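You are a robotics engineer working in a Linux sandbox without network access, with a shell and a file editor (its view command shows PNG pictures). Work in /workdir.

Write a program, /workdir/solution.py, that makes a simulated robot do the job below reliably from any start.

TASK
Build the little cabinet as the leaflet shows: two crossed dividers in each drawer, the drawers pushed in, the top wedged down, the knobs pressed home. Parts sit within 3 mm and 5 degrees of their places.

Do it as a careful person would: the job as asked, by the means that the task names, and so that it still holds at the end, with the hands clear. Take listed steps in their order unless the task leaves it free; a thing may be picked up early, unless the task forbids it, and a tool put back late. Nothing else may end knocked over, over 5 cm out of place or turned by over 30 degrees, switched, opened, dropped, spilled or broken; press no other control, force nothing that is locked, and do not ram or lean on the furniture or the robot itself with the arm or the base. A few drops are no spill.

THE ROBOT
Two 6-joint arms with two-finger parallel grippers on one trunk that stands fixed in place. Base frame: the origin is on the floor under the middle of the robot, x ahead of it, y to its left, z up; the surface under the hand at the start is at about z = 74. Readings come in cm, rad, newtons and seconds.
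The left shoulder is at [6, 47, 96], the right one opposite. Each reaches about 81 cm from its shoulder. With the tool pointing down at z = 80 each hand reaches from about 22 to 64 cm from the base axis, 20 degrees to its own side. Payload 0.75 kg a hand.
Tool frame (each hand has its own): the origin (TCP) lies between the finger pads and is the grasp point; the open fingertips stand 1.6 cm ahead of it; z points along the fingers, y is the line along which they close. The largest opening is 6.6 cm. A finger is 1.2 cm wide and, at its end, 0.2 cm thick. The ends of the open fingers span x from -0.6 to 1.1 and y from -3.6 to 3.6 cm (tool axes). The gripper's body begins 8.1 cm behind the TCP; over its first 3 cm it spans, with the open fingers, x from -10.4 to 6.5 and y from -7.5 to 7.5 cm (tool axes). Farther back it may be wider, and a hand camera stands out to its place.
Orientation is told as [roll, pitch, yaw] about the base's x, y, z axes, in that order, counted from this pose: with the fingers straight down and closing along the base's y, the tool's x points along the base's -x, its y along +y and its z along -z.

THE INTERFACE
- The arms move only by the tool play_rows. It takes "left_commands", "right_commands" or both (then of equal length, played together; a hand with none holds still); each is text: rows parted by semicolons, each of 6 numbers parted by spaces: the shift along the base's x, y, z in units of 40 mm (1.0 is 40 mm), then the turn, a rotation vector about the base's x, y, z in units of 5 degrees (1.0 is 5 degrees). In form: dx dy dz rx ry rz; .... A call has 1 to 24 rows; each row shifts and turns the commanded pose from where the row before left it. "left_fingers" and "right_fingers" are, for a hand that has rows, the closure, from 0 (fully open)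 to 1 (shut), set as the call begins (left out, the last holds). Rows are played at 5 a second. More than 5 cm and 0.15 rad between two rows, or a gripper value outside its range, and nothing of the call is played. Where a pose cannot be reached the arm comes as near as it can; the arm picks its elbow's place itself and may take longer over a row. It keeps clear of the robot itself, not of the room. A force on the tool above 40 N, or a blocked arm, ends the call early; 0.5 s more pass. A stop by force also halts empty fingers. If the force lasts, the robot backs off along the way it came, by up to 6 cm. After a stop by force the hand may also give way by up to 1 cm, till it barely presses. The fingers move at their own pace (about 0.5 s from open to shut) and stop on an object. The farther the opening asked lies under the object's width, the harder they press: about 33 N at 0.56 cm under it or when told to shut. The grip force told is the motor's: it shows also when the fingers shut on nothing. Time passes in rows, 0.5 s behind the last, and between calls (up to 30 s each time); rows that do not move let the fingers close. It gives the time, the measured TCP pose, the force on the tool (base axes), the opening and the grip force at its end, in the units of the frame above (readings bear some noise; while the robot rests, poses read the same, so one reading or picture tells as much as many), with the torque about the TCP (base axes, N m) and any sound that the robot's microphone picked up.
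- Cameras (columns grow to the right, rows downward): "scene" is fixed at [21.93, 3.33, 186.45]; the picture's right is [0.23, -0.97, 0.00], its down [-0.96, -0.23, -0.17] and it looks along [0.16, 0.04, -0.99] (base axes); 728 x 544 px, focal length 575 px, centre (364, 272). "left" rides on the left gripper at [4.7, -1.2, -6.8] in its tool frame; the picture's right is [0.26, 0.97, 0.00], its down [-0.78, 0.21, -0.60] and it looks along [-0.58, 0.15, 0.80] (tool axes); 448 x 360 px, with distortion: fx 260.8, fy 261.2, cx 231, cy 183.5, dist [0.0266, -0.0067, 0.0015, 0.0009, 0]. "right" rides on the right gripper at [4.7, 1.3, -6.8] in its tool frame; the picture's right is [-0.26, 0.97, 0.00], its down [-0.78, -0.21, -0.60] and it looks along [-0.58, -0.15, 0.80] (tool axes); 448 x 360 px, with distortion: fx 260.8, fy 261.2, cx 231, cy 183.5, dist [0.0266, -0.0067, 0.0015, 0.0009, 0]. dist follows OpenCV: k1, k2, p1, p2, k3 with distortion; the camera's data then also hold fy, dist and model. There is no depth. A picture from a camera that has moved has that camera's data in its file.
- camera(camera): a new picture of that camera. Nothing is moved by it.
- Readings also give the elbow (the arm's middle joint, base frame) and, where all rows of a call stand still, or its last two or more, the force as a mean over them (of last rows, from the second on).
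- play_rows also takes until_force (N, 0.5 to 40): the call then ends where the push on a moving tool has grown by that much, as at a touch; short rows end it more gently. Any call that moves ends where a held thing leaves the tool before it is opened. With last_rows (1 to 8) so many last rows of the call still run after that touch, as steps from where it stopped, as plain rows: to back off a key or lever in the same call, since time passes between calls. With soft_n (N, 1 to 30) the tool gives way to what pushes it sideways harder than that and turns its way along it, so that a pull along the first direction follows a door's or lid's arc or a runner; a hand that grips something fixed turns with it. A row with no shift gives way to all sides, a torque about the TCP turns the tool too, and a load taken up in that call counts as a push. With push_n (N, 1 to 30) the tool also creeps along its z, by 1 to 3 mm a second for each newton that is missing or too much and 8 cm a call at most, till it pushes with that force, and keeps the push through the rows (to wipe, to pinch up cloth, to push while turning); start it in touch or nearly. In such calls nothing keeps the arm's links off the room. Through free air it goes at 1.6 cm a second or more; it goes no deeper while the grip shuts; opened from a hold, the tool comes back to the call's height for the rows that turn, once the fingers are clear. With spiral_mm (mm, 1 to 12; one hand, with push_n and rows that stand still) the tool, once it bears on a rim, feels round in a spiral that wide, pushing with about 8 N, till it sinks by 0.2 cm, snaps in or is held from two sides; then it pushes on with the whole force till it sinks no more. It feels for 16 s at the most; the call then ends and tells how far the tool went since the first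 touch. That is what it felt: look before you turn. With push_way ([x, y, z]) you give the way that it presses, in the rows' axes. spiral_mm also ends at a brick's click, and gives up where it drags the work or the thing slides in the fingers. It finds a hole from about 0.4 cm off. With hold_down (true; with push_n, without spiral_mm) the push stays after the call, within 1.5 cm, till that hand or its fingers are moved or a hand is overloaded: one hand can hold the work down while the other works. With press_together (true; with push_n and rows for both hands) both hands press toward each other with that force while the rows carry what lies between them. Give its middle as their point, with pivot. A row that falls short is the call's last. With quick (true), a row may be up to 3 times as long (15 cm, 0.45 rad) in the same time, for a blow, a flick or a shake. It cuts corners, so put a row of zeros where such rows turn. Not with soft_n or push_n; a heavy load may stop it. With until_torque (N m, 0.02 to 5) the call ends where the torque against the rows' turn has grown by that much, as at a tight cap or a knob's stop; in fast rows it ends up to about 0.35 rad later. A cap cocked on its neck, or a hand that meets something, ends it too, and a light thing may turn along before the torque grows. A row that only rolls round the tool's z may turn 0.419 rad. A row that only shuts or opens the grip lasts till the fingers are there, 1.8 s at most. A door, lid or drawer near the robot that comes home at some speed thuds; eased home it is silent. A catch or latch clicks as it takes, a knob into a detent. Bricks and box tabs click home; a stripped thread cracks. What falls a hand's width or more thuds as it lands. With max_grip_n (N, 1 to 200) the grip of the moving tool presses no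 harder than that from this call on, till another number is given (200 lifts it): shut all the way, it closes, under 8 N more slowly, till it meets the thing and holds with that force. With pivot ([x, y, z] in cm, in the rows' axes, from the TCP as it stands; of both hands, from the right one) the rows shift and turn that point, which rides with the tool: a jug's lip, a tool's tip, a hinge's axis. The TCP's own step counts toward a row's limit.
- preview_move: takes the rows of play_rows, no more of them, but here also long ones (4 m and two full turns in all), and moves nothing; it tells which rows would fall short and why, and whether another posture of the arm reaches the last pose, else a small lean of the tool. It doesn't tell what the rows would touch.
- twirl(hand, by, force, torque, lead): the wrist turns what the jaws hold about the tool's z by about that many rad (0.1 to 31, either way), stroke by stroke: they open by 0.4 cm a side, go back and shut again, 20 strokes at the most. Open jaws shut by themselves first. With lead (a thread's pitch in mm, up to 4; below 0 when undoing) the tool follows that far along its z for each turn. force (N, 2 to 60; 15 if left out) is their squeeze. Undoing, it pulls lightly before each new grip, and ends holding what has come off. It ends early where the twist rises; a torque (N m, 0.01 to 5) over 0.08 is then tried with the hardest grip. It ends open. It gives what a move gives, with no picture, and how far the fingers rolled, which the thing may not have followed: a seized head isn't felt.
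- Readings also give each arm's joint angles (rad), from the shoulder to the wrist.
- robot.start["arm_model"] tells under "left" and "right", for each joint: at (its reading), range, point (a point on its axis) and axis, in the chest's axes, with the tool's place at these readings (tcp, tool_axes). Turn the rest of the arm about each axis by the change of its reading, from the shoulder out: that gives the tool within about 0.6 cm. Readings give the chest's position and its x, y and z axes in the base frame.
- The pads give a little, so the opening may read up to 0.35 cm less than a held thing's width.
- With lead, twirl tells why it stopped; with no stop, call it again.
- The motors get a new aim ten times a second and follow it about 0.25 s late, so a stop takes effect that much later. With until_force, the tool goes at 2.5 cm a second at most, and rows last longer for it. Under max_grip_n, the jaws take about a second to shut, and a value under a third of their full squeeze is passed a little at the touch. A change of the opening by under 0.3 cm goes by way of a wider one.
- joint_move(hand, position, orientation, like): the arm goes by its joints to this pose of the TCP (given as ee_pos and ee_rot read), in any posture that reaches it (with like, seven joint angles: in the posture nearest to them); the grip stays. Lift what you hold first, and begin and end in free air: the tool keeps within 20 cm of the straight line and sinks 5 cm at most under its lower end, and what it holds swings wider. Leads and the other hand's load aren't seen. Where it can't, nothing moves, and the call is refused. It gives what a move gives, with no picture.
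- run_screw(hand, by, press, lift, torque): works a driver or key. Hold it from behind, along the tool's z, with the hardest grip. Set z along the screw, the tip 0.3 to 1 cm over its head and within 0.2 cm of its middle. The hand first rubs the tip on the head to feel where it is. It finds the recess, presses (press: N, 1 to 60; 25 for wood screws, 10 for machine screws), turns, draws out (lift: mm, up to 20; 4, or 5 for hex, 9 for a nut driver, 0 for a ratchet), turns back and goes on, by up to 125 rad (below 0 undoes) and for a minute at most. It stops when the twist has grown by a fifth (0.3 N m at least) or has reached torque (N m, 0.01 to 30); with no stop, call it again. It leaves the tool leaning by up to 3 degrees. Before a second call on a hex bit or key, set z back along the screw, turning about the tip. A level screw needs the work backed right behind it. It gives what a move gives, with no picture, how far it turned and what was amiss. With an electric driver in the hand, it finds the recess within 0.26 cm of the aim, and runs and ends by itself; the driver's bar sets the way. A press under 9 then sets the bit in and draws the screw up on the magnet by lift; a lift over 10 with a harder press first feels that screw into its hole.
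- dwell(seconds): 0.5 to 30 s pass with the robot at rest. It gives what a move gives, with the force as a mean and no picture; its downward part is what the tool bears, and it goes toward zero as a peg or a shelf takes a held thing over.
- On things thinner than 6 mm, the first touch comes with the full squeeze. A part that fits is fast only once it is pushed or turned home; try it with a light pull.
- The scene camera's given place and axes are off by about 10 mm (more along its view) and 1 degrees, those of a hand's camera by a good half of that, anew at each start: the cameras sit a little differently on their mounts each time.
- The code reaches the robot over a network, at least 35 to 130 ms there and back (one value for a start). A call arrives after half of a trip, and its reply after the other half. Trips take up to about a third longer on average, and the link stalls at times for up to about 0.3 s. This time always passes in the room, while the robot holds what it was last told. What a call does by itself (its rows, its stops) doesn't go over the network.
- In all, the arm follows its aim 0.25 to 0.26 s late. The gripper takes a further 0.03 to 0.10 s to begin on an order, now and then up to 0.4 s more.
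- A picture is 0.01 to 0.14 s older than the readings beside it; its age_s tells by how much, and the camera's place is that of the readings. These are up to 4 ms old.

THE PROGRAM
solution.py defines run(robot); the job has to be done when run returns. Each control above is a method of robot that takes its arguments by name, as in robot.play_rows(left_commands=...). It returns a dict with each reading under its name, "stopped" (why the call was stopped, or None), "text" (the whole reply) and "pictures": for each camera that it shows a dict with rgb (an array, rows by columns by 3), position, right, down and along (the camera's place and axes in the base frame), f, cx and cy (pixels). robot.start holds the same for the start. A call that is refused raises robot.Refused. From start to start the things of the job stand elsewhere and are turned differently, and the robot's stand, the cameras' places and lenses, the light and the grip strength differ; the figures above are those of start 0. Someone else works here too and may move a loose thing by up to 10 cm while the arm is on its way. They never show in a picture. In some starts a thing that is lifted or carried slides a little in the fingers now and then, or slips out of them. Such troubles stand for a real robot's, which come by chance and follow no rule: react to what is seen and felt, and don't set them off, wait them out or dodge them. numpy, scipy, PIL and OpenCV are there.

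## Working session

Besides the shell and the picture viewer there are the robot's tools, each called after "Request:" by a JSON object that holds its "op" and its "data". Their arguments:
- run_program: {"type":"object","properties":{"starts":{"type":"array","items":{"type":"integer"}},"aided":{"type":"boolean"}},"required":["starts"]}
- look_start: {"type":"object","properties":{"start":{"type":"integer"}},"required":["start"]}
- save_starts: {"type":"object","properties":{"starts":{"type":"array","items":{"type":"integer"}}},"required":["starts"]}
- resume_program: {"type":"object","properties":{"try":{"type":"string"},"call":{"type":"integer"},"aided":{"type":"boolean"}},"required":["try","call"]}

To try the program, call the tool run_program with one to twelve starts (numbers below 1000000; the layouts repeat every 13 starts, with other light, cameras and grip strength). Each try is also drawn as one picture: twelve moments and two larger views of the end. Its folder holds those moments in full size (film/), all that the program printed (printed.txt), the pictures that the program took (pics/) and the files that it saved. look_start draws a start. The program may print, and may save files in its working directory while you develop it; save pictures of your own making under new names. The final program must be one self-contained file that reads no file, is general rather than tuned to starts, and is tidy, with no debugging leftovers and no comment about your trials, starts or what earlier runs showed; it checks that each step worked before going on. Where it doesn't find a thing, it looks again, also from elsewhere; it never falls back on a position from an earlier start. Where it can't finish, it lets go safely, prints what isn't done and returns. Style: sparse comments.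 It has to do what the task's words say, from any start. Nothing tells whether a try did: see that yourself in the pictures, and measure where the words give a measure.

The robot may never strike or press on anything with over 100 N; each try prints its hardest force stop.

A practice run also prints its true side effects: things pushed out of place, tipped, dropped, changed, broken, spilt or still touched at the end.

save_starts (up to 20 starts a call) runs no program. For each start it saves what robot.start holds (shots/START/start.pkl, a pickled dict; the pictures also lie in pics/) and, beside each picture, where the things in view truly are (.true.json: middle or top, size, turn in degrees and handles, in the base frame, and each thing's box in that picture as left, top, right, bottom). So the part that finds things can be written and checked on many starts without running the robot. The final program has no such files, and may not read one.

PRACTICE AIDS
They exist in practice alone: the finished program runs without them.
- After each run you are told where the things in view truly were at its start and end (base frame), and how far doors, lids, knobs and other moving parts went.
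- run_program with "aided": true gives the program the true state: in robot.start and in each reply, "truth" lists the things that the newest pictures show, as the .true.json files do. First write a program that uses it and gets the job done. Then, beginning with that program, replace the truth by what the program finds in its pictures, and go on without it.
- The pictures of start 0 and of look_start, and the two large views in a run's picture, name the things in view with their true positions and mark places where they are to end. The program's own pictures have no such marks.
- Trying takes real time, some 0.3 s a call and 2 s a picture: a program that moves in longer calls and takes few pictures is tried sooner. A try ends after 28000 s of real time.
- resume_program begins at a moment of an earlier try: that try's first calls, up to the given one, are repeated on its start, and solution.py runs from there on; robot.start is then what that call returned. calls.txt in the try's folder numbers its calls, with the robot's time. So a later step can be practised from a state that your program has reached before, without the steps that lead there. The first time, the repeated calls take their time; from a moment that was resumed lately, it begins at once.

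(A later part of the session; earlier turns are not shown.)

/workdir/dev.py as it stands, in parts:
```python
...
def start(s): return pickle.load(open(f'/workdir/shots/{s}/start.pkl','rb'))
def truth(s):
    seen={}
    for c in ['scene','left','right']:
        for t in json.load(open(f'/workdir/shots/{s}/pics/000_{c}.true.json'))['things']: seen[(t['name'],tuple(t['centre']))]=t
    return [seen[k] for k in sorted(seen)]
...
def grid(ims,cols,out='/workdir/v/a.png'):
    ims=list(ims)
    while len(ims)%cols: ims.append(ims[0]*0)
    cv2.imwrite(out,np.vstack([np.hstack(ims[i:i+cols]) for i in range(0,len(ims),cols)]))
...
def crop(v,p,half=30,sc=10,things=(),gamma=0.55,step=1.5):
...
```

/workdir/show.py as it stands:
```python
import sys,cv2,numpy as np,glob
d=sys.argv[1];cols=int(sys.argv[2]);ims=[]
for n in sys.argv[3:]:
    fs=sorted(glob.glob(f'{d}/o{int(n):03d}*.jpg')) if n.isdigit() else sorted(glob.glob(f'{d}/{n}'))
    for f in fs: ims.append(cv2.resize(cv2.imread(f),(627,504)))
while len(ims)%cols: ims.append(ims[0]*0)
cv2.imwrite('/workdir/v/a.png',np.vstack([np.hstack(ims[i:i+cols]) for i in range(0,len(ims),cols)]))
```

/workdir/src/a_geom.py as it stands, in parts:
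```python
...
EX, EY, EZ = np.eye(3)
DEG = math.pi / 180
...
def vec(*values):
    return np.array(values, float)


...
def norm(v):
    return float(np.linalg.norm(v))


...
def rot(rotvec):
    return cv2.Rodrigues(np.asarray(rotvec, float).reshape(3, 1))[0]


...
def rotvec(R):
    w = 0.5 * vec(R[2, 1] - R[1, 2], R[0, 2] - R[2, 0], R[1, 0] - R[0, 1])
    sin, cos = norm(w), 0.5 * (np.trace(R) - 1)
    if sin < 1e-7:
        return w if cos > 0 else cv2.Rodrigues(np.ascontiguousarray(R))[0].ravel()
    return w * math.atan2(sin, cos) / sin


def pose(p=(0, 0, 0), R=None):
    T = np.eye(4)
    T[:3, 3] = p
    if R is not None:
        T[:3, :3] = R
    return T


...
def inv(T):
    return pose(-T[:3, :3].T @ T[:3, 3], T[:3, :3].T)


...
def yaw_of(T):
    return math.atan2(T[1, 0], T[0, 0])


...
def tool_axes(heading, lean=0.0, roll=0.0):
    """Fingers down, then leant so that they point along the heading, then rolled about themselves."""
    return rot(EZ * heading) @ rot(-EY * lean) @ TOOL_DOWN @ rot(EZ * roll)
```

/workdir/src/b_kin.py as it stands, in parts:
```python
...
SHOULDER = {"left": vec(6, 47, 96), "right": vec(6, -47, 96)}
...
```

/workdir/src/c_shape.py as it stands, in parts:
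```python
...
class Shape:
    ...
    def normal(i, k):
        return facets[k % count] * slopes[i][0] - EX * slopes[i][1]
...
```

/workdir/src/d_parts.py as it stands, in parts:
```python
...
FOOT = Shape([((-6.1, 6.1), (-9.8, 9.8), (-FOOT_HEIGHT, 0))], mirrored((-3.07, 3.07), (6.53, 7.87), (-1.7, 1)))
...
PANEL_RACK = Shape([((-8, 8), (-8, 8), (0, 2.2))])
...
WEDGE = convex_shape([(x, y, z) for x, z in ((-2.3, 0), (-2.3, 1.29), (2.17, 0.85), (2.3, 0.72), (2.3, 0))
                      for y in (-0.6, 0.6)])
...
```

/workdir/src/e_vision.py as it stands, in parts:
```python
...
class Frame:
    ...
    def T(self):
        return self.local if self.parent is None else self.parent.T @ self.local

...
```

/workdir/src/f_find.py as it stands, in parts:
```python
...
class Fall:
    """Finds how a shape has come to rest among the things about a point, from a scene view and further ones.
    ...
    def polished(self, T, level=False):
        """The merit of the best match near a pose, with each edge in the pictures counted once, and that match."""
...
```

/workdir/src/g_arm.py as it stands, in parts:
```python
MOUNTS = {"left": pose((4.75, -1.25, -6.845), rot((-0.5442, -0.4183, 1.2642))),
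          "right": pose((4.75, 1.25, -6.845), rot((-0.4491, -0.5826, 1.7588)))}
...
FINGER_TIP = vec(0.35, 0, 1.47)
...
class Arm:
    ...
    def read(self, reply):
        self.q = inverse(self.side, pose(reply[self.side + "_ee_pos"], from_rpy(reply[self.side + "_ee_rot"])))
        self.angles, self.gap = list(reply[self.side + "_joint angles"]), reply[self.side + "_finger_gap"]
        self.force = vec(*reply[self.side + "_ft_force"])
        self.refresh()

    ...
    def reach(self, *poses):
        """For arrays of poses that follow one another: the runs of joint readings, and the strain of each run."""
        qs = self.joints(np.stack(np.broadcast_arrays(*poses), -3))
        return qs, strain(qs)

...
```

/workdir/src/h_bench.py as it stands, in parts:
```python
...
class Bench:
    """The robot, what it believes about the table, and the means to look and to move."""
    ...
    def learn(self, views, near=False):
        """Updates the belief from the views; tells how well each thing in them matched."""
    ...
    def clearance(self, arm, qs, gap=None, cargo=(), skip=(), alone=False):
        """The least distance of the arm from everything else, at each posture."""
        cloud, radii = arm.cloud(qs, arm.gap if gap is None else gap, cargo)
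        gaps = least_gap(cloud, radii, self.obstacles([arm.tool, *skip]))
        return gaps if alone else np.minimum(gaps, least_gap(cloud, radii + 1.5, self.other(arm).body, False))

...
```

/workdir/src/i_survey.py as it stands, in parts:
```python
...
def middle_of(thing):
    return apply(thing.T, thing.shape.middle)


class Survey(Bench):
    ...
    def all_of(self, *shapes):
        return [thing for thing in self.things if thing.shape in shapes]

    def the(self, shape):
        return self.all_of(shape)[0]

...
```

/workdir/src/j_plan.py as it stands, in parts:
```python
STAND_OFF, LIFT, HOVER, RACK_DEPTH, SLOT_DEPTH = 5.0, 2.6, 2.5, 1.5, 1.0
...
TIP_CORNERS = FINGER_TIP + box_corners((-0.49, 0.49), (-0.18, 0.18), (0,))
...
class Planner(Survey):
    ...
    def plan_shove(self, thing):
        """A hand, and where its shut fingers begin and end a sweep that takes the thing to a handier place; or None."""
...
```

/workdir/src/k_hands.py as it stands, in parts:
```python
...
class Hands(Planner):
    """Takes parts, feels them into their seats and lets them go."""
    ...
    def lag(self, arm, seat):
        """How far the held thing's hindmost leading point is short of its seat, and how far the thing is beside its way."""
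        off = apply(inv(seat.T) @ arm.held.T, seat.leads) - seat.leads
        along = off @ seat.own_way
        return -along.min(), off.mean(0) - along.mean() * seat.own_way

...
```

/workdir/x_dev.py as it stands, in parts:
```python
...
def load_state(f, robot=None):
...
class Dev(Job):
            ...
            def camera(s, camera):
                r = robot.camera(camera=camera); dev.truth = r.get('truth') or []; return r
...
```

View /workdir/v/a.png

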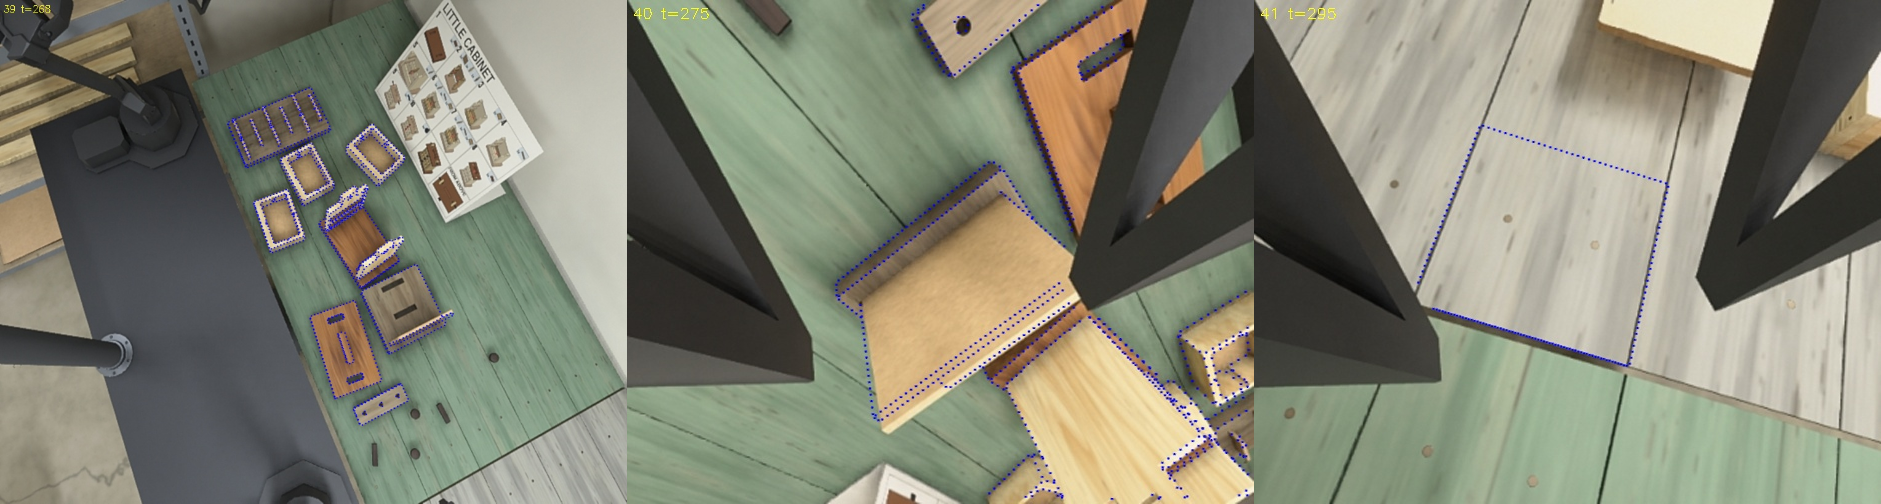

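```bash
cd /workdir && cat > t64.py <<'E'
exec(open('/workdir/dev.py').read())
for f in sys.argv[1:]:
    j=load_state(f);th,point,views=j.dbg
    known=[o for o in j.things if o.root is not th]; seats=list(filter(None,(th.home,th.seat)))
    for n in (2,3):
        F=Fall(views[:n],th.shape,point,known,j.rng)
        print(f,n,'hints',[np.round(F.polished(s.T,True)[:2],2) for s in seats],'found',np.round(F.polished(th.T,True)[:2],2),middle_of(th),point)
E
OMP_NUM_THREADS=1 python3 t64.py runs/044_start45/f041.pkl; ls runs/*/f[0-9]*.pkl | wc -l; sed -n '/^def woodiness/,/^def /p' src/f_find.py; cat t45.py
```

```text
runs/044_start45/f041.pkl 2 hints [array([5.01, 0.57])] found [80.24  0.82] [ 54.61 -63.4   74.18] [ 47.1  -23.57  75.5 ]
runs/044_start45/f041.pkl 3 hints [array([5.01, 0.57])] found [138.     0.79] [ 54.61 -63.4   74.18] [ 47.1  -23.57  75.5 ]
34
def woodiness(view, things):
    """Up to 1, how like the upper face of a large part each pixel is; 0 where a known one or the robot stands."""
    red, known = view.image[..., 0], silhouette(view, [thing for thing in things if thing.shape in LIGHT_PARTS])
    return np.clip(10 * red / np.percentile(red[known], 75) - 8, -0.5, 1) * ~(known | silhouette(view, view.blockers))


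def projected(view, points, turns, places):
exec(open('/workdir/dev.py').read())
ims=[]
for f in sys.argv[1:]:
    j=load_state(f);th,point,j.views=j.dbg
    for v in j.views: v.frozen(j.fixtures[1:])
    j.views=j.views[:int(os.environ.get('NV',3))];point=vec(*point[:2],75.5)
    known=[o for o in j.things if o.root is not th];views=j.views
    tr=j.true_of(th)
    t0=time.time();m,T=Fall(views,th.shape,point,known,j.rng).best([s.T for s in (th.home,th.seat) if s]);print(f,'%.1fs'%(time.time()-t0),'  true',tr and (tr['centre'],tr['foot_top_z'],tr.get('tilt'),tr['yaw']))
    seen=[]
    for a,b,th.local in DBG:
        if len(seen)<2 and all(np.abs(apply(th.T,th.shape.corners)-s).max()>0.6 for s in seen):
            seen.append(apply(th.T,th.shape.corners));z=seen[-1][:,2];print('  %.1f %.2f'%(a,b),middle_of(th).round(1),'z %.1f %.1f'%(z.min(),z.max()),th.T[2,:3].round(2))
    th.local=T
    for v in (j.views*2)[:2]:
        h=(50 if v.size[0]>500 else 150)*(1 if th.shape.radius<7 else 1.5)
        im=crop(v,middle_of(th),h,200/h,[th],step=2 if h<100 else 5)
        ims.append(label(im[::-1,::-1].copy() if h<100 else im,f[5:]))
grid(ims,4)
```

```bash
cd /workdir && python3 show.py runs/044_start31 3 171 174 172; awk '/===== foot/{f=1} /===== sideL/{f=0} f' runs/044_start31/log.txt | cut -c1-200 | grep -v ' look '; sed -n '/^def table_and/,/^def dark/p' src/f_find.py; cat src/b_kin.py; grep -h 'GRASP wedge' runs/04[24]*/log.txt | awk '{print $7}' | sort -n | tail -12 | tr '\n' ' '
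```

```text
   77 c35   ===== foot
   77 c36   SITE [44.  9.] 0 29s
  120 c40   GRASP wedge left cost 2.35 lean 27 short 0.0 tip [-1.5   0.    0.47] z [ 0.45  0.   -0.89] x [-0.89  0.   -0.45]
  130 c44     closed gap 1.06 grip 23.0 off mm [0.71 0.   0.62]
  132 c46      in hand mm [-0.37  0.04  0.4 ] deg [0.01 0.09 0.09] gap 1.06 wedge 
  139 c49      in hand SLID mm [0.51 0.15 2.11] deg [0.15 6.64 0.43] gap 1.06 wedge 
  146 c55   GRASP foot left cost 1.22 lean 0 short 0.0 tip [ 0.    8.83 -1.3 ] z [ 0.  0. -1.] x [ 1. -0.  0.]
  157 c60     closed gap 1.97 grip 22.9 off mm [-0.47 -0.    0.45]
  159 c62      in hand mm [-0.83 -0.07  0.5 ] deg [ 2.11 -0.57  0.28] gap 1.97 foot 
  166 c65      in hand mm [-0.6  -0.2   0.08] deg [ 1.71 -0.19  0.19] gap 1.97 foot 
def table_and_leaflet(view, things):
    """The cells of the table that things can lie on, and a prism round the leaflet."""
    image, shown = from_above(view, TABLE)
    taken = cv2.dilate(covered(view, things, TABLE), disc(1)) > 0
    free = shown & ~taken & (cv2.dilate(covered(view, view.blockers, TABLE), disc(3)) == 0)
    off, _ = unlike_table(image, free)
    plain = cv2.morphologyEx((free & (off < 0.035)).astype(np.uint8), cv2.MORPH_OPEN, disc(0.75))
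    table, leaflet = np.zeros_like(plain), np.zeros_like(plain)
    paint(table, FIELD[largest(cv2.morphologyEx(plain | taken, cv2.MORPH_CLOSE, disc(1.5)))])
    other = table & free & (plain == 0) & (FIELD[..., 0] > 58)
    outline = FIELD[largest(cv2.morphologyEx(other, cv2.MORPH_OPEN, disc(2.5)))]
    if len(outline) < 1500:
        return table > 0, None
    corners = cv2.approxPolyDP(cv2.convexHull(outline.astype(np.float32)), 1.2, True)[:, 0]
    paint(leaflet, corners)
    return (table > 0) & (cv2.dilate(leaflet, disc(1.5)) == 0), Shape(
        pieces=[[(x + 0.25 * rise, y, TABLE + rise) for x, y in corners for rise in (0, 30)]])


def dark_spots(view, things, table):
UPPER_ARM, UPPER_BEND, FOREARM, HAND_LENGTH = math.hypot(5.955, 30.0), math.atan2(5.955, 30.0), 30.0, 19.98
SHOULDER = {"left": vec(6, 47, 96), "right": vec(6, -47, 96)}
JOINT_LOW = vec(-1.9, -1.6, 0.52, -2.9, 0.16, -3.0)
JOINT_HIGH = vec(1.9, 1.17, 2.9, 2.9, 2.1, 3.0)


def forward(side, q):
    """Tool pose, and the point and axis of each joint."""
    R0 = rot(EZ * q[0])
    R1 = R0 @ rot(EY * (q[1] + UPPER_BEND))
    R2 = R0 @ rot(EY * (q[1] + q[2]))
    R3 = R2 @ rot(EZ * q[3])
    R4 = R3 @ rot(EY * q[4])
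    shoulder = SHOULDER[side]
    elbow = shoulder + R1[:, 2] * UPPER_ARM
    wrist = elbow + R2[:, 2] * FOREARM
    T = pose(wrist + R4[:, 2] * HAND_LENGTH, R4 @ rot(EZ * q[5]))
    return (T, np.array([shoulder, shoulder, elbow, wrist, wrist, wrist]),
            np.array([EZ, R0[:, 1], R0[:, 1], R2[:, 2], R3[:, 1], R4[:, 2]]))


def inverse(side, T):
    """Joint angles, for one pose or for many, with the elbow up and the wrist bent down."""
    x, y, z = np.moveaxis(T[..., :3, 3] - HAND_LENGTH * T[..., :3, 2] - SHOULDER[side], -1, 0)
    bend = np.arccos(np.clip((x * x + y * y + z * z - UPPER_ARM ** 2 - FOREARM ** 2) / (2 * UPPER_ARM * FOREARM), -1, 1))
    q0, q2 = np.arctan2(y, x), bend + UPPER_BEND
    q1 = (np.arctan2(np.hypot(x, y), z) - UPPER_BEND
          - np.arctan2(FOREARM * np.sin(bend), UPPER_ARM + FOREARM * np.cos(bend)))
    c0, s0, c, s = np.cos(q0), np.sin(q0), np.cos(q1 + q2), np.sin(q1 + q2)
    M = np.stack([c0 * c, s0 * c, -s, -s0, c0, 0 * c, c0 * s, s0 * s, c], -1).reshape(*q0.shape, 3, 3) @ T[..., :3, :3]
    return np.stack([q0, q1, q2, np.arctan2(M[..., 1, 2], M[..., 0, 2]), np.arccos(np.clip(M[..., 2, 2], -1, 1)),
                     np.arctan2(M[..., 2, 1], -M[..., 2, 0])], -1)


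def strain(qs):
    """How near a run of postures, or each of many runs, comes to the joints' limits; infinite if it passes them."""
    margins = np.minimum(qs - JOINT_LOW, JOINT_HIGH - qs)
    possible = (margins.min((-2, -1)) > 0) & (np.ptp(qs, axis=-2).max(-1) < 1.5)
    return np.where(possible, np.exp(-np.abs(margins) / 0.12).sum(-1).max(-1), math.inf)


def jacobian(side, q):
    """Rows: shift of the TCP, then turn of the tool."""
    T, points, axes = forward(side, q)
    return np.vstack([np.cross(axes, T[:3, 3] - points).T, axes.T])
2.51 2.56 2.56 2.78 2.92 3.01 3.39 4.51 7.15 7.41 10.56 10.99 
```

View /workdir/v/a.png

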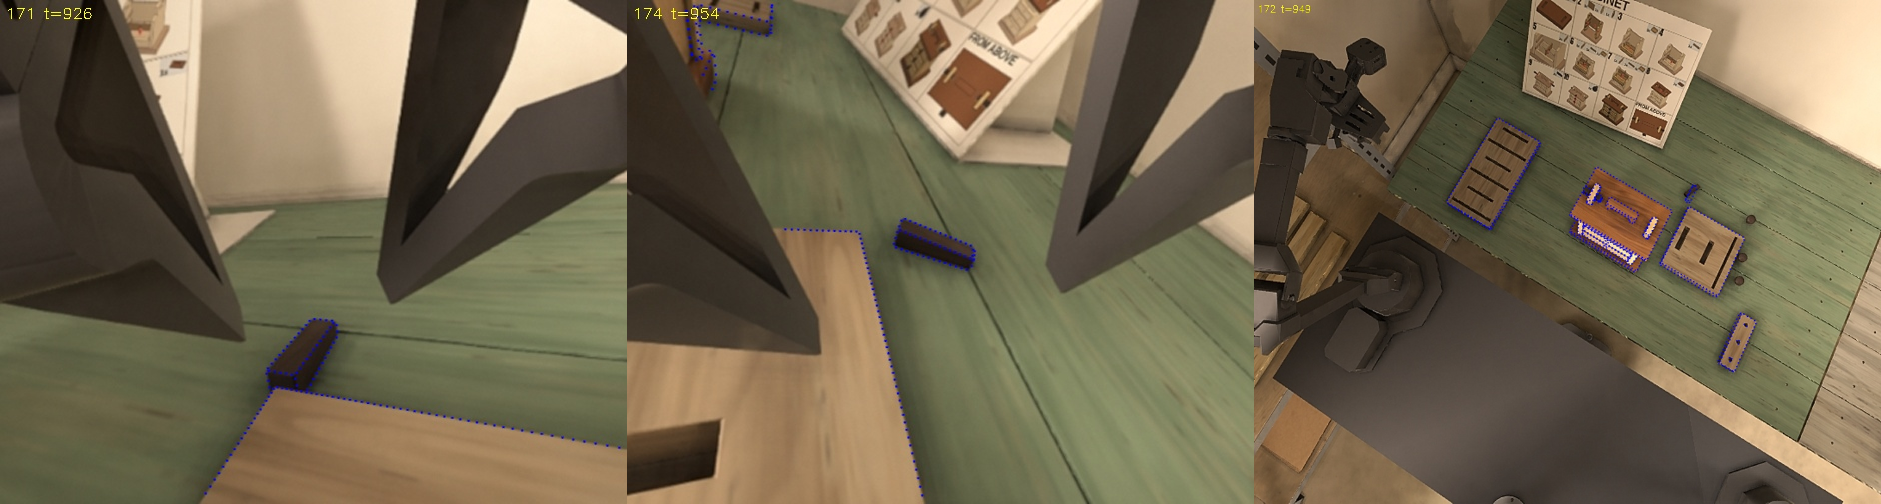

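```bash
cd /workdir && cat > t65.py <<'E'
exec(open('/workdir/dev.py').read())
for f in ('runs/044_start31/k170.pkl','runs/044_start31/k177.pkl'):
    m=load_state(f)
    th=[w for w in m.all_of(WEDGE) if w.parent is None][0]
    print(middle_of(th),yaw_of(th.T)/DEG,m.the(PANEL_RACK).place, m.the(FOOT).place,[a.zero for a in m.arms])
    t=time.time();r=m.plan_shove(th);print(r and (r[0].side,r[1][:3,3],r[2][:3,3]),time.time()-t)
    # which tool poses are free and reachable at points round the wedge
    for arm in m.arms:
      for d in range(0,360,45):
        p=middle_of(th)+2.8*rot(EZ*d*DEG)@EX
        Rs=[tool_axes(m.rng.normal(math.atan2(*(p-SHOULDER[arm.side])[1::-1]),0.4),*m.rng.uniform((0.4,0),(1.2,6.28))) for _ in range(600)]
        Ts=np.array([pose(vec(*p[:2],74.3-(TIP_CORNERS@R[2]).min())-R@FINGER_TIP*(1,1,0),R) for R in Rs])
        qs,st=arm.reach(Ts); ok=np.isfinite(st)
        cl=m.clearance(arm,qs[ok,0],0,skip=[th],alone=True) if ok.any() else np.zeros(0)
        qs2,st2=arm.reach(Ts,pose(LIFT*EZ)@Ts)
        print(arm.side,d,ok.sum(),(cl>0.12).sum(),np.isfinite(st2)[ok][cl>0.12].sum(), 'leans',np.round(np.sort(np.arccos(-Ts[ok][cl>0.12,2,2])/DEG)[[0,-1]]) if (cl>0.12).any() else '')
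E
OMP_NUM_THREADS=1 python3 t65.py; grep -n "def tool_axes" -A6 src/a_geom.py
```

```text
[63.25 -4.46 74.65] -0.29772253800604165 [ 51.38 -13.32  74.  ] [44.46  8.86 76.19] [array([ 0.01,  0.01, -0.  , -0.02,  0.06,  0.03]), array([ 0.  , -0.  ,  0.  ,  0.01, -0.05, -0.01])]
None 0.9359519481658936
left 0 0 0 0 leans 
left 45 0 0 0 leans 
left 90 0 0 0 leans 
left 135 0 0 0 leans 
left 180 0 0 0 leans 
left 225 0 0 0 leans 
left 270 0 0 0 leans 
left 315 0 0 0 leans 
right 0 0 0 0 leans 
right 45 0 0 0 leans 
right 90 0 0 0 leans 
right 135 175 0 0 leans 
right 180 322 0 0 leans 
right 225 335 0 0 leans 
right 270 269 16 16 leans [34. 39.]
right 315 77 0 0 leans 
[64.11 -4.14 74.64] -25.499015325984356 [ 51.36 -13.32  74.  ] [44.41  8.86 76.19] [array([ 0.01,  0.01, -0.  , -0.02,  0.06,  0.03]), array([ 0.  , -0.  ,  0.  ,  0.01, -0.05, -0.01])]
None 0.327594518661499
left 0 0 0 0 leans 
left 45 0 0 0 leans 
left 90 0 0 0 leans 
left 135 0 0 0 leans 
left 180 0 0 0 leans 
left 225 0 0 0 leans 
left 270 0 0 0 leans 
left 315 0 0 0 leans 
right 0 0 0 0 leans 
right 45 0 0 0 leans 
right 90 0 0 0 leans 
right 135 88 0 0 leans 
right 180 267 0 0 leans 
right 225 288 6 6 leans [36. 41.]
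right 270 205 0 0 leans 
right 315 0 0 0 leans 
122:def tool_axes(heading, lean=0.0, roll=0.0):
123-    """Fingers down, then leant so that they point along the heading, then rolled about themselves."""
124-    return rot(EZ * heading) @ rot(-EY * lean) @ TOOL_DOWN @ rot(EZ * roll)
```

```bash
cd /workdir && python3 - <<'E'
import pickle
s=pickle.load(open('shots/100/start.pkl','rb'))
am=s['arm_model']['right']
print({k:(v if k!='joints' else None) for k,v in am.items()} if isinstance(am,dict) else am)
for j in (am['joints'] if isinstance(am,dict) and 'joints' in am else []): print(j)
E
cat > t66.py <<'E'
exec(open('/workdir/dev.py').read())
seen=set()
for s in range(100,113):
    W=[(t['centre'][0],t['centre'][1],t['yaw']) for t in truth(s) if t['name']=='tusk wedge']
    print(s%13,[(x,y,a,round(min(norm(vec(x,y)-S[:2]) for S in SHOULDER.values()),1)) for x,y,a in W])
E
python3 t66.py
```

```text
{'at': [1.0821, 0.46722, 0.0, 0.8978, 0.0007, 1.79961, 1.07652], 'range': [[-3.05433, 3.05433], [-1.81514, 1.22173], [0.0, 0.0], [0.03491, 3.10669], [-3.05433, 3.05433], [-1.8326, 2.19911], [-3.05433, 3.05433]], 'point': [[6.0, -47.0, -4.81], [6.0, -47.0, 0.0], [6.0, -47.0, 0.0], [14.84, -30.37, 24.1], [24.03, -13.09, 28.19], [28.63, -4.44, 30.23], [28.51, -4.65, 19.76]], 'axis': [[0.0, 0.0, 1.0], [-0.8829, 0.4695, 0.0], [0.0, 0.0, 0.0], [-0.8829, 0.4695, 0.0], [0.4596, 0.8643, 0.2043], [-0.883, 0.4694, 0.0008], [-0.0115, -0.02, -0.9997]], 'slides': [False, False, False, False, False, False, False], 'tcp': [28.41, -4.84, 10.26], 'tool_axes': [[-0.9999, -0.0047, 0.0108], [-0.005, 0.9998, -0.02], [-0.0107, -0.02, -0.9997]]}
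9 [(32.7, -47.8, 5.0, 26.7), (46.4, -49.4, 9.0, 40.5)]
10 [(28.1, -33.1, 126.0, 26.1), (49.9, -30.9, -76.0, 46.8)]
11 [(55.9, -22.3, -15.0, 55.7), (56.4, 13.2, 19.0, 60.7)]
12 [(48.5, -33.4, -173.0, 44.6), (68.1, -20.0, -147.0, 67.7)]
0 [(47.3, -37.9, -6.0, 42.3), (54.0, -30.4, -61.0, 50.8)]
1 [(31.4, -32.4, 164.0, 29.3), (51.1, -43.8, 157.0, 45.2)]
2 [(62.4, -24.1, 17.0, 60.9), (62.6, 10.8, -61.0, 67.2)]
3 [(30.3, -48.2, -16.0, 24.3), (53.9, -38.2, 92.0, 48.7)]
4 [(56.9, 3.7, 7.0, 66.8), (65.7, -19.2, -130.0, 65.9)]
5 [(59.3, 5.8, 142.0, 67.4), (63.2, -4.7, 179.0, 71.1)]
6 [(44.4, -43.7, 94.0, 38.5)]
7 [(44.4, -45.8, -31.0, 38.4), (57.6, -31.0, 51.0, 54.0)]
8 [(24.2, -45.2, -65.0, 18.3), (40.0, -44.0, 98.0, 34.1)]
```

```bash
cd /workdir && grep -A3 'GRASP wedge.*cost \(4.51\|7.15\|7.41\|10.56\|3.39\)' runs/04[24]*/log.txt | cut -c1-190; echo; awk '/===== wedge1/{f=1} /===== knob0/{f=0} f' runs/044_start42/log.txt | cut -c1-210 | grep -v 'look [0-9]*[LRS]* [0-9.]*s $' | head -120
```

```text
runs/042_start30/log.txt:  102 c31   GRASP wedge left cost 7.41 lean 27 short 0.0 tip [0.   0.   0.47] z [-0.45  0.   -0.89] x [-0.89  0.    0.45]
runs/042_start30/log.txt-  110 c33    look 16L 0.1s 
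runs/042_start30/log.txt-  114 c37     closed gap 1.1 grip 33.0 off mm [-0.67 -0.    0.77]
runs/042_start30/log.txt-  116 c39    look 17L 0.1s 
--
runs/042_start31/log.txt: 1868 c931  GRASP wedge right cost 10.56 lean 36 short 0.0 tip [-1.5   0.    0.54] z [ 0.59  0.   -0.81] x [-0.81  0.   -0.59]
runs/042_start31/log.txt- 1874 c933   look 328R 0.1s 
runs/042_start31/log.txt- 1880 c937    closed gap 1.1 grip 22.7 off mm [ 1.81 -0.    1.57]
runs/042_start31/log.txt- 1881 c939   look 329R 0.1s 
--
runs/042_start33/log.txt:  725 c518  GRASP wedge right cost 3.39 lean 27 short 0.0 tip [1.2  0.   0.47] z [-0.45  0.   -0.89] x [-0.89  0.    0.45]
runs/042_start33/log.txt-  753 c521   look 155R 0.1s 
runs/042_start33/log.txt-  757 c523    closed gap 1.11 grip 27.7 off mm [ 0.49 -0.   -0.1 ]
runs/042_start33/log.txt-  758 c525   look 156R 0.1s 
--
runs/044_start33/log.txt:  942 c619  GRASP wedge right cost 7.15 lean 36 short 0.0 tip [-1.5   0.    0.54] z [ 0.59  0.   -0.81] x [-0.81  0.   -0.59]
runs/044_start33/log.txt-  958 c623   look 178R 0.1s wedge 0.81(1.2)
runs/044_start33/log.txt-  963 c627    closed gap 1.09 grip 28.4 off mm [-0.29 -0.   -1.17]
runs/044_start33/log.txt-  964 c629   look 179R 0.1s block 0.43(0.0)
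--
runs/044_start45/log.txt:  929 c587  GRASP wedge right cost 4.51 lean 9 short 1.2 tip [-1.5   0.    0.33] z [-0.16  0.   -0.99] x [-0.99  0.    0.16]
runs/044_start45/log.txt-  936 c589   look 178R 0.1s wedge 0.75(1.5)
runs/044_start45/log.txt-  942 c594    closed gap 1.11 grip 33.6 off mm [ 0.82 -0.    0.72]
runs/044_start45/log.txt-  943 c596   look 179R 0.1s 

  910 c605  ===== wedge1
  915 c608  HANDY wedge [ 53.97 -38.09  74.63] [-0.    0.01  1.  ]
  915 c608  GRASP wedge right cost 1.75 lean 9 short 0.0 tip [0.   0.   0.33] z [ 0.16  0.   -0.99] x [ 0.99 -0.    0.16]
  939 c616    closed gap 1.07 grip 33.0 off mm [-0.02 -0.    2.92]
  941 c618   look 180R 0.1s wedge 0.71(0.4)
  941 c618     in hand mm [ 3.21 -0.22 -1.35] deg [ 0.26  0.16 -0.29] gap 1.07 wedge 
  959 c623     in hand SLID mm [ 3.34 -0.17 -1.47] deg [ 0.69 -0.34 -0.33] gap 1.07 wedge 
  968 c632   look 182R 0.1s wedge 0.72(1.3)
  968 c632  HANDY done True
  968 c632  GRASP wedge left cost 2.01 lean 0 short 0.0 tip [-1.5   0.    0.25] z [ 0.  0. -1.] x [ 1. -0.  0.]
  986 c637   look 183L 0.1s wedge 0.00(0.0)
  986 c637   look 184L 0.1s wedge 0.00(0.0)
  986 c637   look 185L 0.1s wedge 0.00(0.0)
  986 c637   look 186L 0.1s wedge 0.00(0.0)
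  986 c637  RECOVER False the wedge is not where it was [2.8, 2.17]
  996 c640   look 187S 0.6s wedge 0.17(0.0)
 1000 c642   look 188R 0.0s block 0.63(0.5)
 1000 c642  HANDY wedge [ 30.41 -48.21  74.63] [-0. -0.  1.]
 1000 c642  GRASP wedge right cost 1.78 lean 9 short 0.0 tip [-1.5   0.    0.33] z [ 0.16  0.   -0.99] x [ 0.99 -0.    0.16]
 1017 c649    closed gap 1.07 grip 32.3 off mm [-0.17 -0.    2.74]
 1019 c651     in hand SLID mm [ 4.16 -0.33 -1.07] deg [-0.23  1.46 -0.59] gap 1.07 wedge 
 1031 c654     in hand SLID mm [ 4.29 -0.17 -1.34] deg [-0.14  1.33 -0.52] gap 1.06 wedge 
 1040 c662   look 193R 0.1s wedge 0.70(1.5)
 1040 c662  HANDY done True
 1040 c662  GRASP wedge left cost 1.77 lean 9 short 0.0 tip [-1.5   0.    0.33] z [ 0.16  0.   -0.99] x [ 0.99 -0.    0.16]
 1063 c669    closed gap 1.08 grip 33.6 off mm [-0.41  0.   -0.31]
 1065 c671   look 195L 0.1s wedge 0.80(1.4)
 1065 c671     in hand mm [-1.2   0.66 -0.3 ] deg [ 1.14 -0.19  0.96] gap 1.08 wedge 
 1081 c675   look 196L 0.1s wedge 0.86(1.0)
 1081 c675     in hand mm [-1.09  0.64 -0.39] deg [ 1.24 -0.06  0.48] gap 1.08 wedge 
 1090 c680   look 198R 0.2s drawer 0.69(0.9) drawer 0.94(0.8) drawer 0.57(0.8) top 0.76(0.9) foot 0.77(0.9) left_sid 0.81(0.6) right_si 0.90(0.9) wedge 0.79(1.5)
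 1095 c684     lag 1.99/2.6 beside [ 0.  -0.6  0.8] deg [-0.2 -0.1  0.1] F [-4.8  3.8 -1. ] 
 1095 c686   look 199LR 0.4s wedge 0.66(1.6)
 1095 c686     lag 1.94/2.6 beside [ 0.  -0.  -0.8] deg [-0.4  0.1 -0. ] F [-4.8  3.8 -1. ] 
 1096 c689   look 200LR 0.5s drawer 0.77(2.0) drawer 0.86(2.0) drawer 0.55(2.0) top 0.77(2.0) foot 0.69(2.0) left_sid 0.55(2.0) right_si 0.71(2.0)
 1096 c689     lag 1.47/2.6 beside [ 0.   0.6 -0.7] deg [-0.3 -0.3  0.1] F [-5.7  4.7  0.1] 
 1099 c692   look 201LR 0.3s drawer 0.82(0.9) drawer 0.90(0.9) drawer 0.53(0.9) top 0.71(1.1) foot 0.71(1.1) left_sid 0.68(1.0) wedge 0.59(1.3)
 1099 c692     lag 0.56/2.6 beside [0.  0.3 0.5] deg [-0.5 -1.8 -0.5] F [-4.1  4.5 -1.9] 
 1101 c693     lag 0.38/2.6 beside [ 0.   2.  -0.2] deg [-0.3  0.   0.3] F [-7.2  6.9  0.9] 
 1101 c695   look 202LR 0.4s drawer 0.59(1.9) drawer 0.84(1.9) drawer 0.56(1.9) top 0.70(2.0) foot 0.68(2.0) left_sid 0.66(2.0) right_si 0.77(1.8)
 1101 c695     lag 0.53/2.6 beside [0.  0.7 0. ] deg [-0.1 -0.8  0.3] F [-7.2  6.9  0.9] 
 1104 c698   look 203LR 0.9s drawer 0.30(1.7) drawer 0.77(1.7) drawer 0.53(1.7) top 0.63(1.7) foot 0.63(1.7) left_sid 0.68(1.7) right_si 0.64(1.7) wedge 0.54(0.5)
 1104 c698     lag 0.44/2.6 beside [ 0.   1.1 -0.8] deg [-0.   0.2  1.5] F [ 7.1 -0.8 -0.2] 
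 1107 c701   look 205LR 0.4s drawer 0.76(0.9) drawer 0.74(0.9) drawer 0.54(0.9) top 0.65(1.0) foot 0.60(1.0) left_sid 0.51(0.8) right_si 0.58(0.9)
 1107 c701     lag 0.14/2.6 beside [ 0.  -0.2  0.9] deg [-0.4 -1.2  0.6] F [-4.   7.8 -1.5] 
 1108 c702     lag 0.23/2.6 beside [ 0.   0.6 -0.8] deg [-0.3  0.1  0.3] F [-6.7  6.5 -0.7] 
 1110 c705   look 206LR 0.3s drawer 0.88(0.8) drawer 0.77(0.8) drawer 0.56(0.8) top 0.75(0.9) foot 0.68(0.9) left_sid 0.56(0.7) right_si 0.76(0.8) wedge 0.61(0.5)
 1110 c705     lag 0.12/2.6 beside [ 0.  -0.3 -0.8] deg [-0.1 -0.2 -1.3] F [-6.6  8.5 -0.8] 
 1113 c708   look 207LR 0.4s drawer 0.82(1.7) drawer 0.78(1.7) drawer 0.54(1.7) top 0.63(2.0) foot 0.59(1.9) left_sid 0.53(1.6) right_si 0.52(1.8) wedge 0.59(1.0)
 1113 c708     lag -0.04/2.6 beside [ 0.  -0.8  1.1] deg [ 0.2 -1.3  0.1] F [ 8.5 -2.5 -0.2] 
 1117 c712   look 208L 0.1s top 0.34(0.0) foot 0.34(0.1) left_sid 0.19(0.1)
 1117 c712   look 209L 0.3s top 0.59(5.1) foot 0.67(5.0) left_sid 0.75(5.1) wedge 0.70(5.5)
 1117 c712  ===== wedge-1
 1117 c713   look 210S 0.1s drawer 0.80(0.9) drawer 0.71(0.9) top 0.79(0.9) foot 0.79(0.9) left_sid 0.85(0.9) right_si 0.80(0.9)
 1127 c716   look 211L 0.2s drawer 0.50(0.1)
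 1127 c716   look 212L 0.1s drawer 0.49(0.0)
 1127 c716  GRASP wedge right cost 2.05 lean 9 short 0.0 tip [-1.5   0.    0.33] z [ 0.16  0.   -0.99] x [-0.99  0.   -0.16]
 1145 c725    closed gap 1.05 grip 33.4 off mm [0.02 0.   1.06]
 1146 c727   look 214R 0.2s drawer 0.14(0.0) wedge 0.89(0.5)
 1146 c727     in hand mm [ 2.56 -0.31 -1.98] deg [-0.11  0.23 -0.47] gap 1.05 wedge 
 1155 c730   look 215R 0.1s top 0.34(0.2) wedge 0.91(0.6)
 1155 c730     in hand SLID mm [ 2.77 -0.23 -2.19] deg [-0.08  0.07 -0.5 ] gap 1.05 wedge 
 1157 c732   look 216R 0.0s top 0.45(0.2)
 1164 c735   look 217L 0.2s wedge 0.42(0.6)
 1164 c735   look 218L 0.2s wedge 0.58(1.2)
 1169 c739     lag 2.34/2.6 beside [ 0.  -1.4  1.1] deg [ 0.2  0.3 -0.1] F [-7.1 -8.4  1.8] 
 1169 c741   look 219LR 0.3s drawer 0.69(3.3) drawer 0.92(3.3) drawer 0.65(3.3) top 0.53(3.4) foot 0.55(3.3) right_si 0.51(3.4)
 1169 c741     lag 2.29/2.6 beside [ 0.  -3.1 -2.6] deg [ 0.1  0.5 -0.5] F [-7.1 -8.4  1.8] 
 1174 c745     lag 2.50/2.6 beside [ 0.  -3.   1.5] deg [ 0.3  0.7 -0.4] F [-5.2 -8.5  1.2] 
 1174 c747   look 220LR 0.4s drawer 0.66(2.9) drawer 0.94(3.0) drawer 0.65(3.0) top 0.53(3.3) foot 0.55(3.3) right_si 0.49(3.1)
 1174 c747     lag 2.31/2.6 beside [ 0.  -2.9 -2.1] deg [ 0.2  0.6 -1.2] F [-5.2 -8.5  1.2] 
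 1180 c752     lag 1.94/2.6 beside [0.  1.9 1. ] deg [0.  0.2 0. ] F [-4.  -4.9  0.2] 
 1180 c754   look 221LR 1.1s drawer 0.73(3.2) drawer 0.89(3.2) drawer 0.77(3.2) top 0.65(3.3) foot 0.75(3.3) left_sid 0.52(3.2) right_si 0.86(3.1)
 1180 c754     lag 1.28/2.6 beside [ 0.   0.1 -2.4] deg [-0.1  0.3 -0.6] F [-4.  -4.9  0.2] 
 1186 c759     lag 2.09/2.6 beside [0.  1.2 1.2] deg [-0.   0.1  0. ] F [-4.1 -4.7  0.4] 
 1186 c761   look 222LR 0.2s drawer 0.75(1.0) drawer 0.85(1.0) drawer 0.76(1.0) top 0.66(1.0) foot 0.67(1.0) left_sid 0.55(1.0) right_si 0.77(0.9)
 1186 c761     lag 1.81/2.6 beside [ 0.  -0.8 -2.2] deg [-0.1  0.2 -0.3] F [-4.1 -4.7  0.4] 
 1192 c766     lag 2.07/2.6 beside [0.  1.3 1.6] deg [ 0.1  0.1 -0. ] F [-3.2 -4.7  0.7] 
 1192 c768     lag 1.65/2.6 beside [ 0.  -0.5 -2.3] deg [ 0.1  0.3 -0.3] F [-3.2 -4.7  0.7] 
 1198 c773     lag 1.93/2.6 beside [0.  0.6 1.7] deg [0.1 0.  0.1] F [-4.7 -4.9  0.5] 
 1198 c775   look 224LR 0.2s drawer 0.64(0.7) drawer 0.90(0.8) drawer 0.70(0.7) top 0.69(0.7) foot 0.63(0.7) left_sid 0.70(0.7) right_si 0.61(0.7)
 1198 c775     lag 1.59/2.6 beside [ 0.  -1.1 -2.4] deg [0.1 0.2 0. ] F [-4.7 -4.9  0.5] 
 1203 c779     lag 2.07/2.6 beside [0.  0.4 1.8] deg [-0.2  0.   0.1] F [-5.  -4.5  1.6] 
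 1203 c781   look 225LR 0.4s drawer 0.58(0.5) drawer 0.91(0.5) drawer 0.69(0.5) top 0.70(0.5) foot 0.62(0.5) left_sid 0.84(0.5) right_si 0.59(0.5)
 1203 c781     lag 1.72/2.6 beside [ 0.  -1.2 -2.6] deg [-0.3  0.5 -0.1] F [-5.  -4.5  1.6] 
 1209 c786     lag 2.15/2.6 beside [0.  0.5 1.6] deg [0.1 0.2 0.2] F [-4.  -5.3  0.5] 
 1209 c788   look 226LR 0.2s drawer 0.70(0.4) drawer 0.90(0.4) drawer 0.71(0.4) top 0.71(0.4) foot 0.65(0.4) left_sid 0.94(0.4) right_si 0.63(0.4)
 1209 c788     lag 1.70/2.6 beside [ 0.  -1.2 -2.6] deg [ 0.   0.3 -0. ] F [-4.  -5.3  0.5] 
 1210 c789     lag 2.05/2.6 beside [0.  0.5 1.5] deg [-0.2 -0.2  0.4] F [3.4 3.1 2.9] 
 1212 c790  RECOVER False the wedge does not enter [6.61, 1.05]
 1212 c791   look 227R 0.1s top 0.46(0.0) foot 0.40(0.0) right_si 0.41(0.0)
 1212 c791     in hand mm [ 2.39 -0.48 -0.87] deg [0.03 1.01 0.53] gap 1.05 wedge 
 1221 c796   look 229R 0.1s top 0.33(1.4) foot 0.65(1.4) right_si 0.80(1.4)
 1221 c796     in hand mm [ 2.35 -0.47 -0.82] deg [-0.03  0.96  0.42] gap 1.05 wedge 
 1230 c801   look 231L 0.1s wedge 0.54(0.5)
 1234 c805     lag 2.43/2.6 beside [ 0.  -1.4  0.9] deg [ 0.3  0.8 -0.2] F [-5.5 -8.4  0.5] 
 1234 c807   look 232LR 0.2s top 0.43(0.6) left_sid 0.33(0.4) right_si 0.37(0.5)
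 1234 c807     lag 2.04/2.6 beside [ 0.  -3.4 -2.9] deg [ 0.3  0.8 -0. ] F [-5.5 -8.4  0.5] 
 1238 c810     lag 2.40/2.6 beside [0.  1.1 1. ] deg [0.3 0.5 0.1] F [-6.5 -8.1  1.5] 
 1238 c812   look 233LR 0.3s top 0.43(0.4) left_sid 0.40(0.3) right_si 0.37(0.1)
 1238 c812     lag 2.01/2.6 beside [ 0.  -0.5 -2.6] deg [0.2 0.5 0.1] F [-6.5 -8.1  1.5] 
 1244 c817     lag 2.13/2.6 beside [ 0.  -0.4  1. ] deg [ 0.1  0.  -0.1] F [-4.5 -5.8  1. ] 
 1244 c819   look 234LR 0.4s drawer 0.77(1.9) drawer 0.86(1.9) drawer 0.78(1.9) top 0.66(2.1) foot 0.66(2.0) left_sid 0.82(1.9) right_si 0.69(2.0)
 1244 c819     lag 1.90/2.6 beside [ 0.  -1.4 -2.6] deg [ 0.  -0.  -0.5] F [-4.5 -5.8  1. ] 
 1249 c824     lag 2.55/2.6 beside [ 0.  -1.8  0.9] deg [ 0.4  0.8 -0.4] F [-5.7 -7.4  2.8] 
 1249 c826   look 235LR 0.1s drawer 0.69(1.4) drawer 0.81(1.4) drawer 0.79(1.4) top 0.49(1.5) foot 0.53(1.5) right_si 0.45(1.3)
 1249 c826     lag 2.25/2.6 beside [ 0.  -3.3 -2.9] deg [ 0.3  0.8 -0.3] F [-5.7 -7.4  2.8] 
 1255 c831     lag 1.97/2.6 beside [0.  1.  1.1] deg [0.1 0.  0.2] F [-3.8 -4.1 -0.3] 
 1255 c833   look 236LR 0.4s drawer 0.73(2.6) drawer 0.88(2.6) drawer 0.81(2.6) top 0.68(2.7) foot 0.76(2.6) left_sid 0.68(2.6) right_si 0.83(2.5)
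 1255 c833     lag 1.33/2.6 beside [ 0.  -0.9 -2.3] deg [ 0.  -0.  -0.2] F [-3.8 -4.1 -0.3] 
 1261 c838     lag 1.97/2.6 beside [0.  0.3 1.1] deg [-0.   0.   0.1] F [-3.7 -4.8 -0.2] 
 1261 c840     lag 1.59/2.6 beside [ 0.  -1.3 -2.4] deg [-0.1 -0.1  0. ] F [-3.7 -4.8 -0.2] 
 1266 c845     lag 2.40/2.6 beside [ 0.  -1.7  1.4] deg [ 0.2  0.3 -0.4] F [-6.4 -9.   2.7] 
 1266 c847   look 238LR 0.2s top 0.40(0.7) left_sid 0.35(0.6) right_si 0.38(0.4)
 1266 c847     lag 2.02/2.6 beside [ 0.  -3.9 -2.3] deg [ 0.1  0.4 -0.3] F [-6.4 -9.   2.7] 
 1271 c851     lag 2.40/2.6 beside [ 0.  -1.   1.3] deg [ 0.4  0.5 -0.1] F [-6.4 -8.6  2.1] 
 1271 c853   look 239LR 0.3s top 0.39(0.4) left_sid 0.22(0.3) right_si 0.39(0.3)
 1271 c853     lag 2.01/2.6 beside [ 0.  -3.1 -2.4] deg [ 0.3  0.6 -0. ] F [-6.4 -8.6  2.1] 
 1273 c854     lag 2.43/2.6 beside [ 0.  -1.8  1.3] deg [0.3 0.4 0.3] F [2.7 2.7 3.7] 
 1274 c855  RECOVER True the wedge does not enter [6.61, 1.05]
```

```bash
cd /workdir && cat > t67.py <<'E'
exec(open('/workdir/dev.py').read())
ims=[]
for n in (222,223,224):
    m=load_state(f'runs/044_start42/k{n}.pkl');a=m.right;w=a.held;s=w.seat
    print(n,'q',a.q,'lag',Hands.lag(m,a,s),'local',w.local[:3,3],'zero',a.zero)
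    T0=a.tool.T.copy()
    r=Bench.learn(m,m.views); print({t.name:round(v,2) for t,v in r.items()})
    print('  after',Hands.lag(m,a,s),'tool moved',a.tool.place-T0[:3,3],'local',w.local[:3,3])
    if n<224:
      for v in m.views: ims.append(crop(v,middle_of(w),75,4,m.things+a.fingers,step=3))
print((inv(MOUNTS['right'])@a.camera.local)[:3,3],rotvec((inv(MOUNTS['right'])@a.camera.local)[:3,:3])/DEG,a.camera.local[:3,3])
grid(ims,2)
E
OMP_NUM_THREADS=1 python3 t67.py
```

```text
222 q [ 0.79  0.61  1.15  0.07  1.23 -0.69] lag (np.float64(1.718567556263094), array([ 0.  , -0.07, -0.24])) local [-0.83 -0.04  1.92] zero [-0.01 -0.    0.    0.04  0.02 -0.02]
{'drawer': 0.76, 'top': 0.66, 'foot': 0.67, 'panel rack': 0.91, 'left side': 0.55, 'right side': 0.77, 'block': 0.53, 'wedge': 0.71}
  after (np.float64(1.808434965390267), array([ 0.  , -0.08, -0.22])) tool moved [ 0.01 -0.    0.01] local [-0.83 -0.04  1.92]
223 q [ 0.79  0.62  1.14  0.07  1.24 -0.7 ] lag (np.float64(1.6414035834600162), array([ 0.  , -0.06, -0.23])) local [-0.83 -0.04  1.92] zero [-0.01 -0.    0.    0.04  0.02 -0.02]
{'drawer': 0.73, 'top': 0.69, 'foot': 0.68, 'panel rack': 0.91, 'left side': 0.72, 'right side': 0.75, 'block': 0.56, 'wedge': 0.7}
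  after (np.float64(1.6526963738284215), array([ 0.  , -0.05, -0.23])) tool moved [-0.   -0.01  0.  ] local [-0.83 -0.05  1.92]
224 q [ 0.79  0.63  1.13  0.07  1.24 -0.7 ] lag (np.float64(1.5079397653563735), array([ 0.  , -0.1 , -0.23])) local [-0.83 -0.05  1.92] zero [-0.01 -0.    0.    0.04  0.02 -0.02]
{'drawer': 0.7, 'top': 0.69, 'foot': 0.63, 'panel rack': 0.89, 'left side': 0.7, 'right side': 0.61, 'block': 0.58, 'wedge': 0.69}
  after (np.float64(1.590414967902162), array([ 0.  , -0.11, -0.24])) tool moved [ 0.   -0.01  0.  ] local [-0.83 -0.05  1.93]
[ 0.33  0.54 -1.51] [-0.26  0.24 -0.  ] [ 5.12  1.68 -8.38]
```

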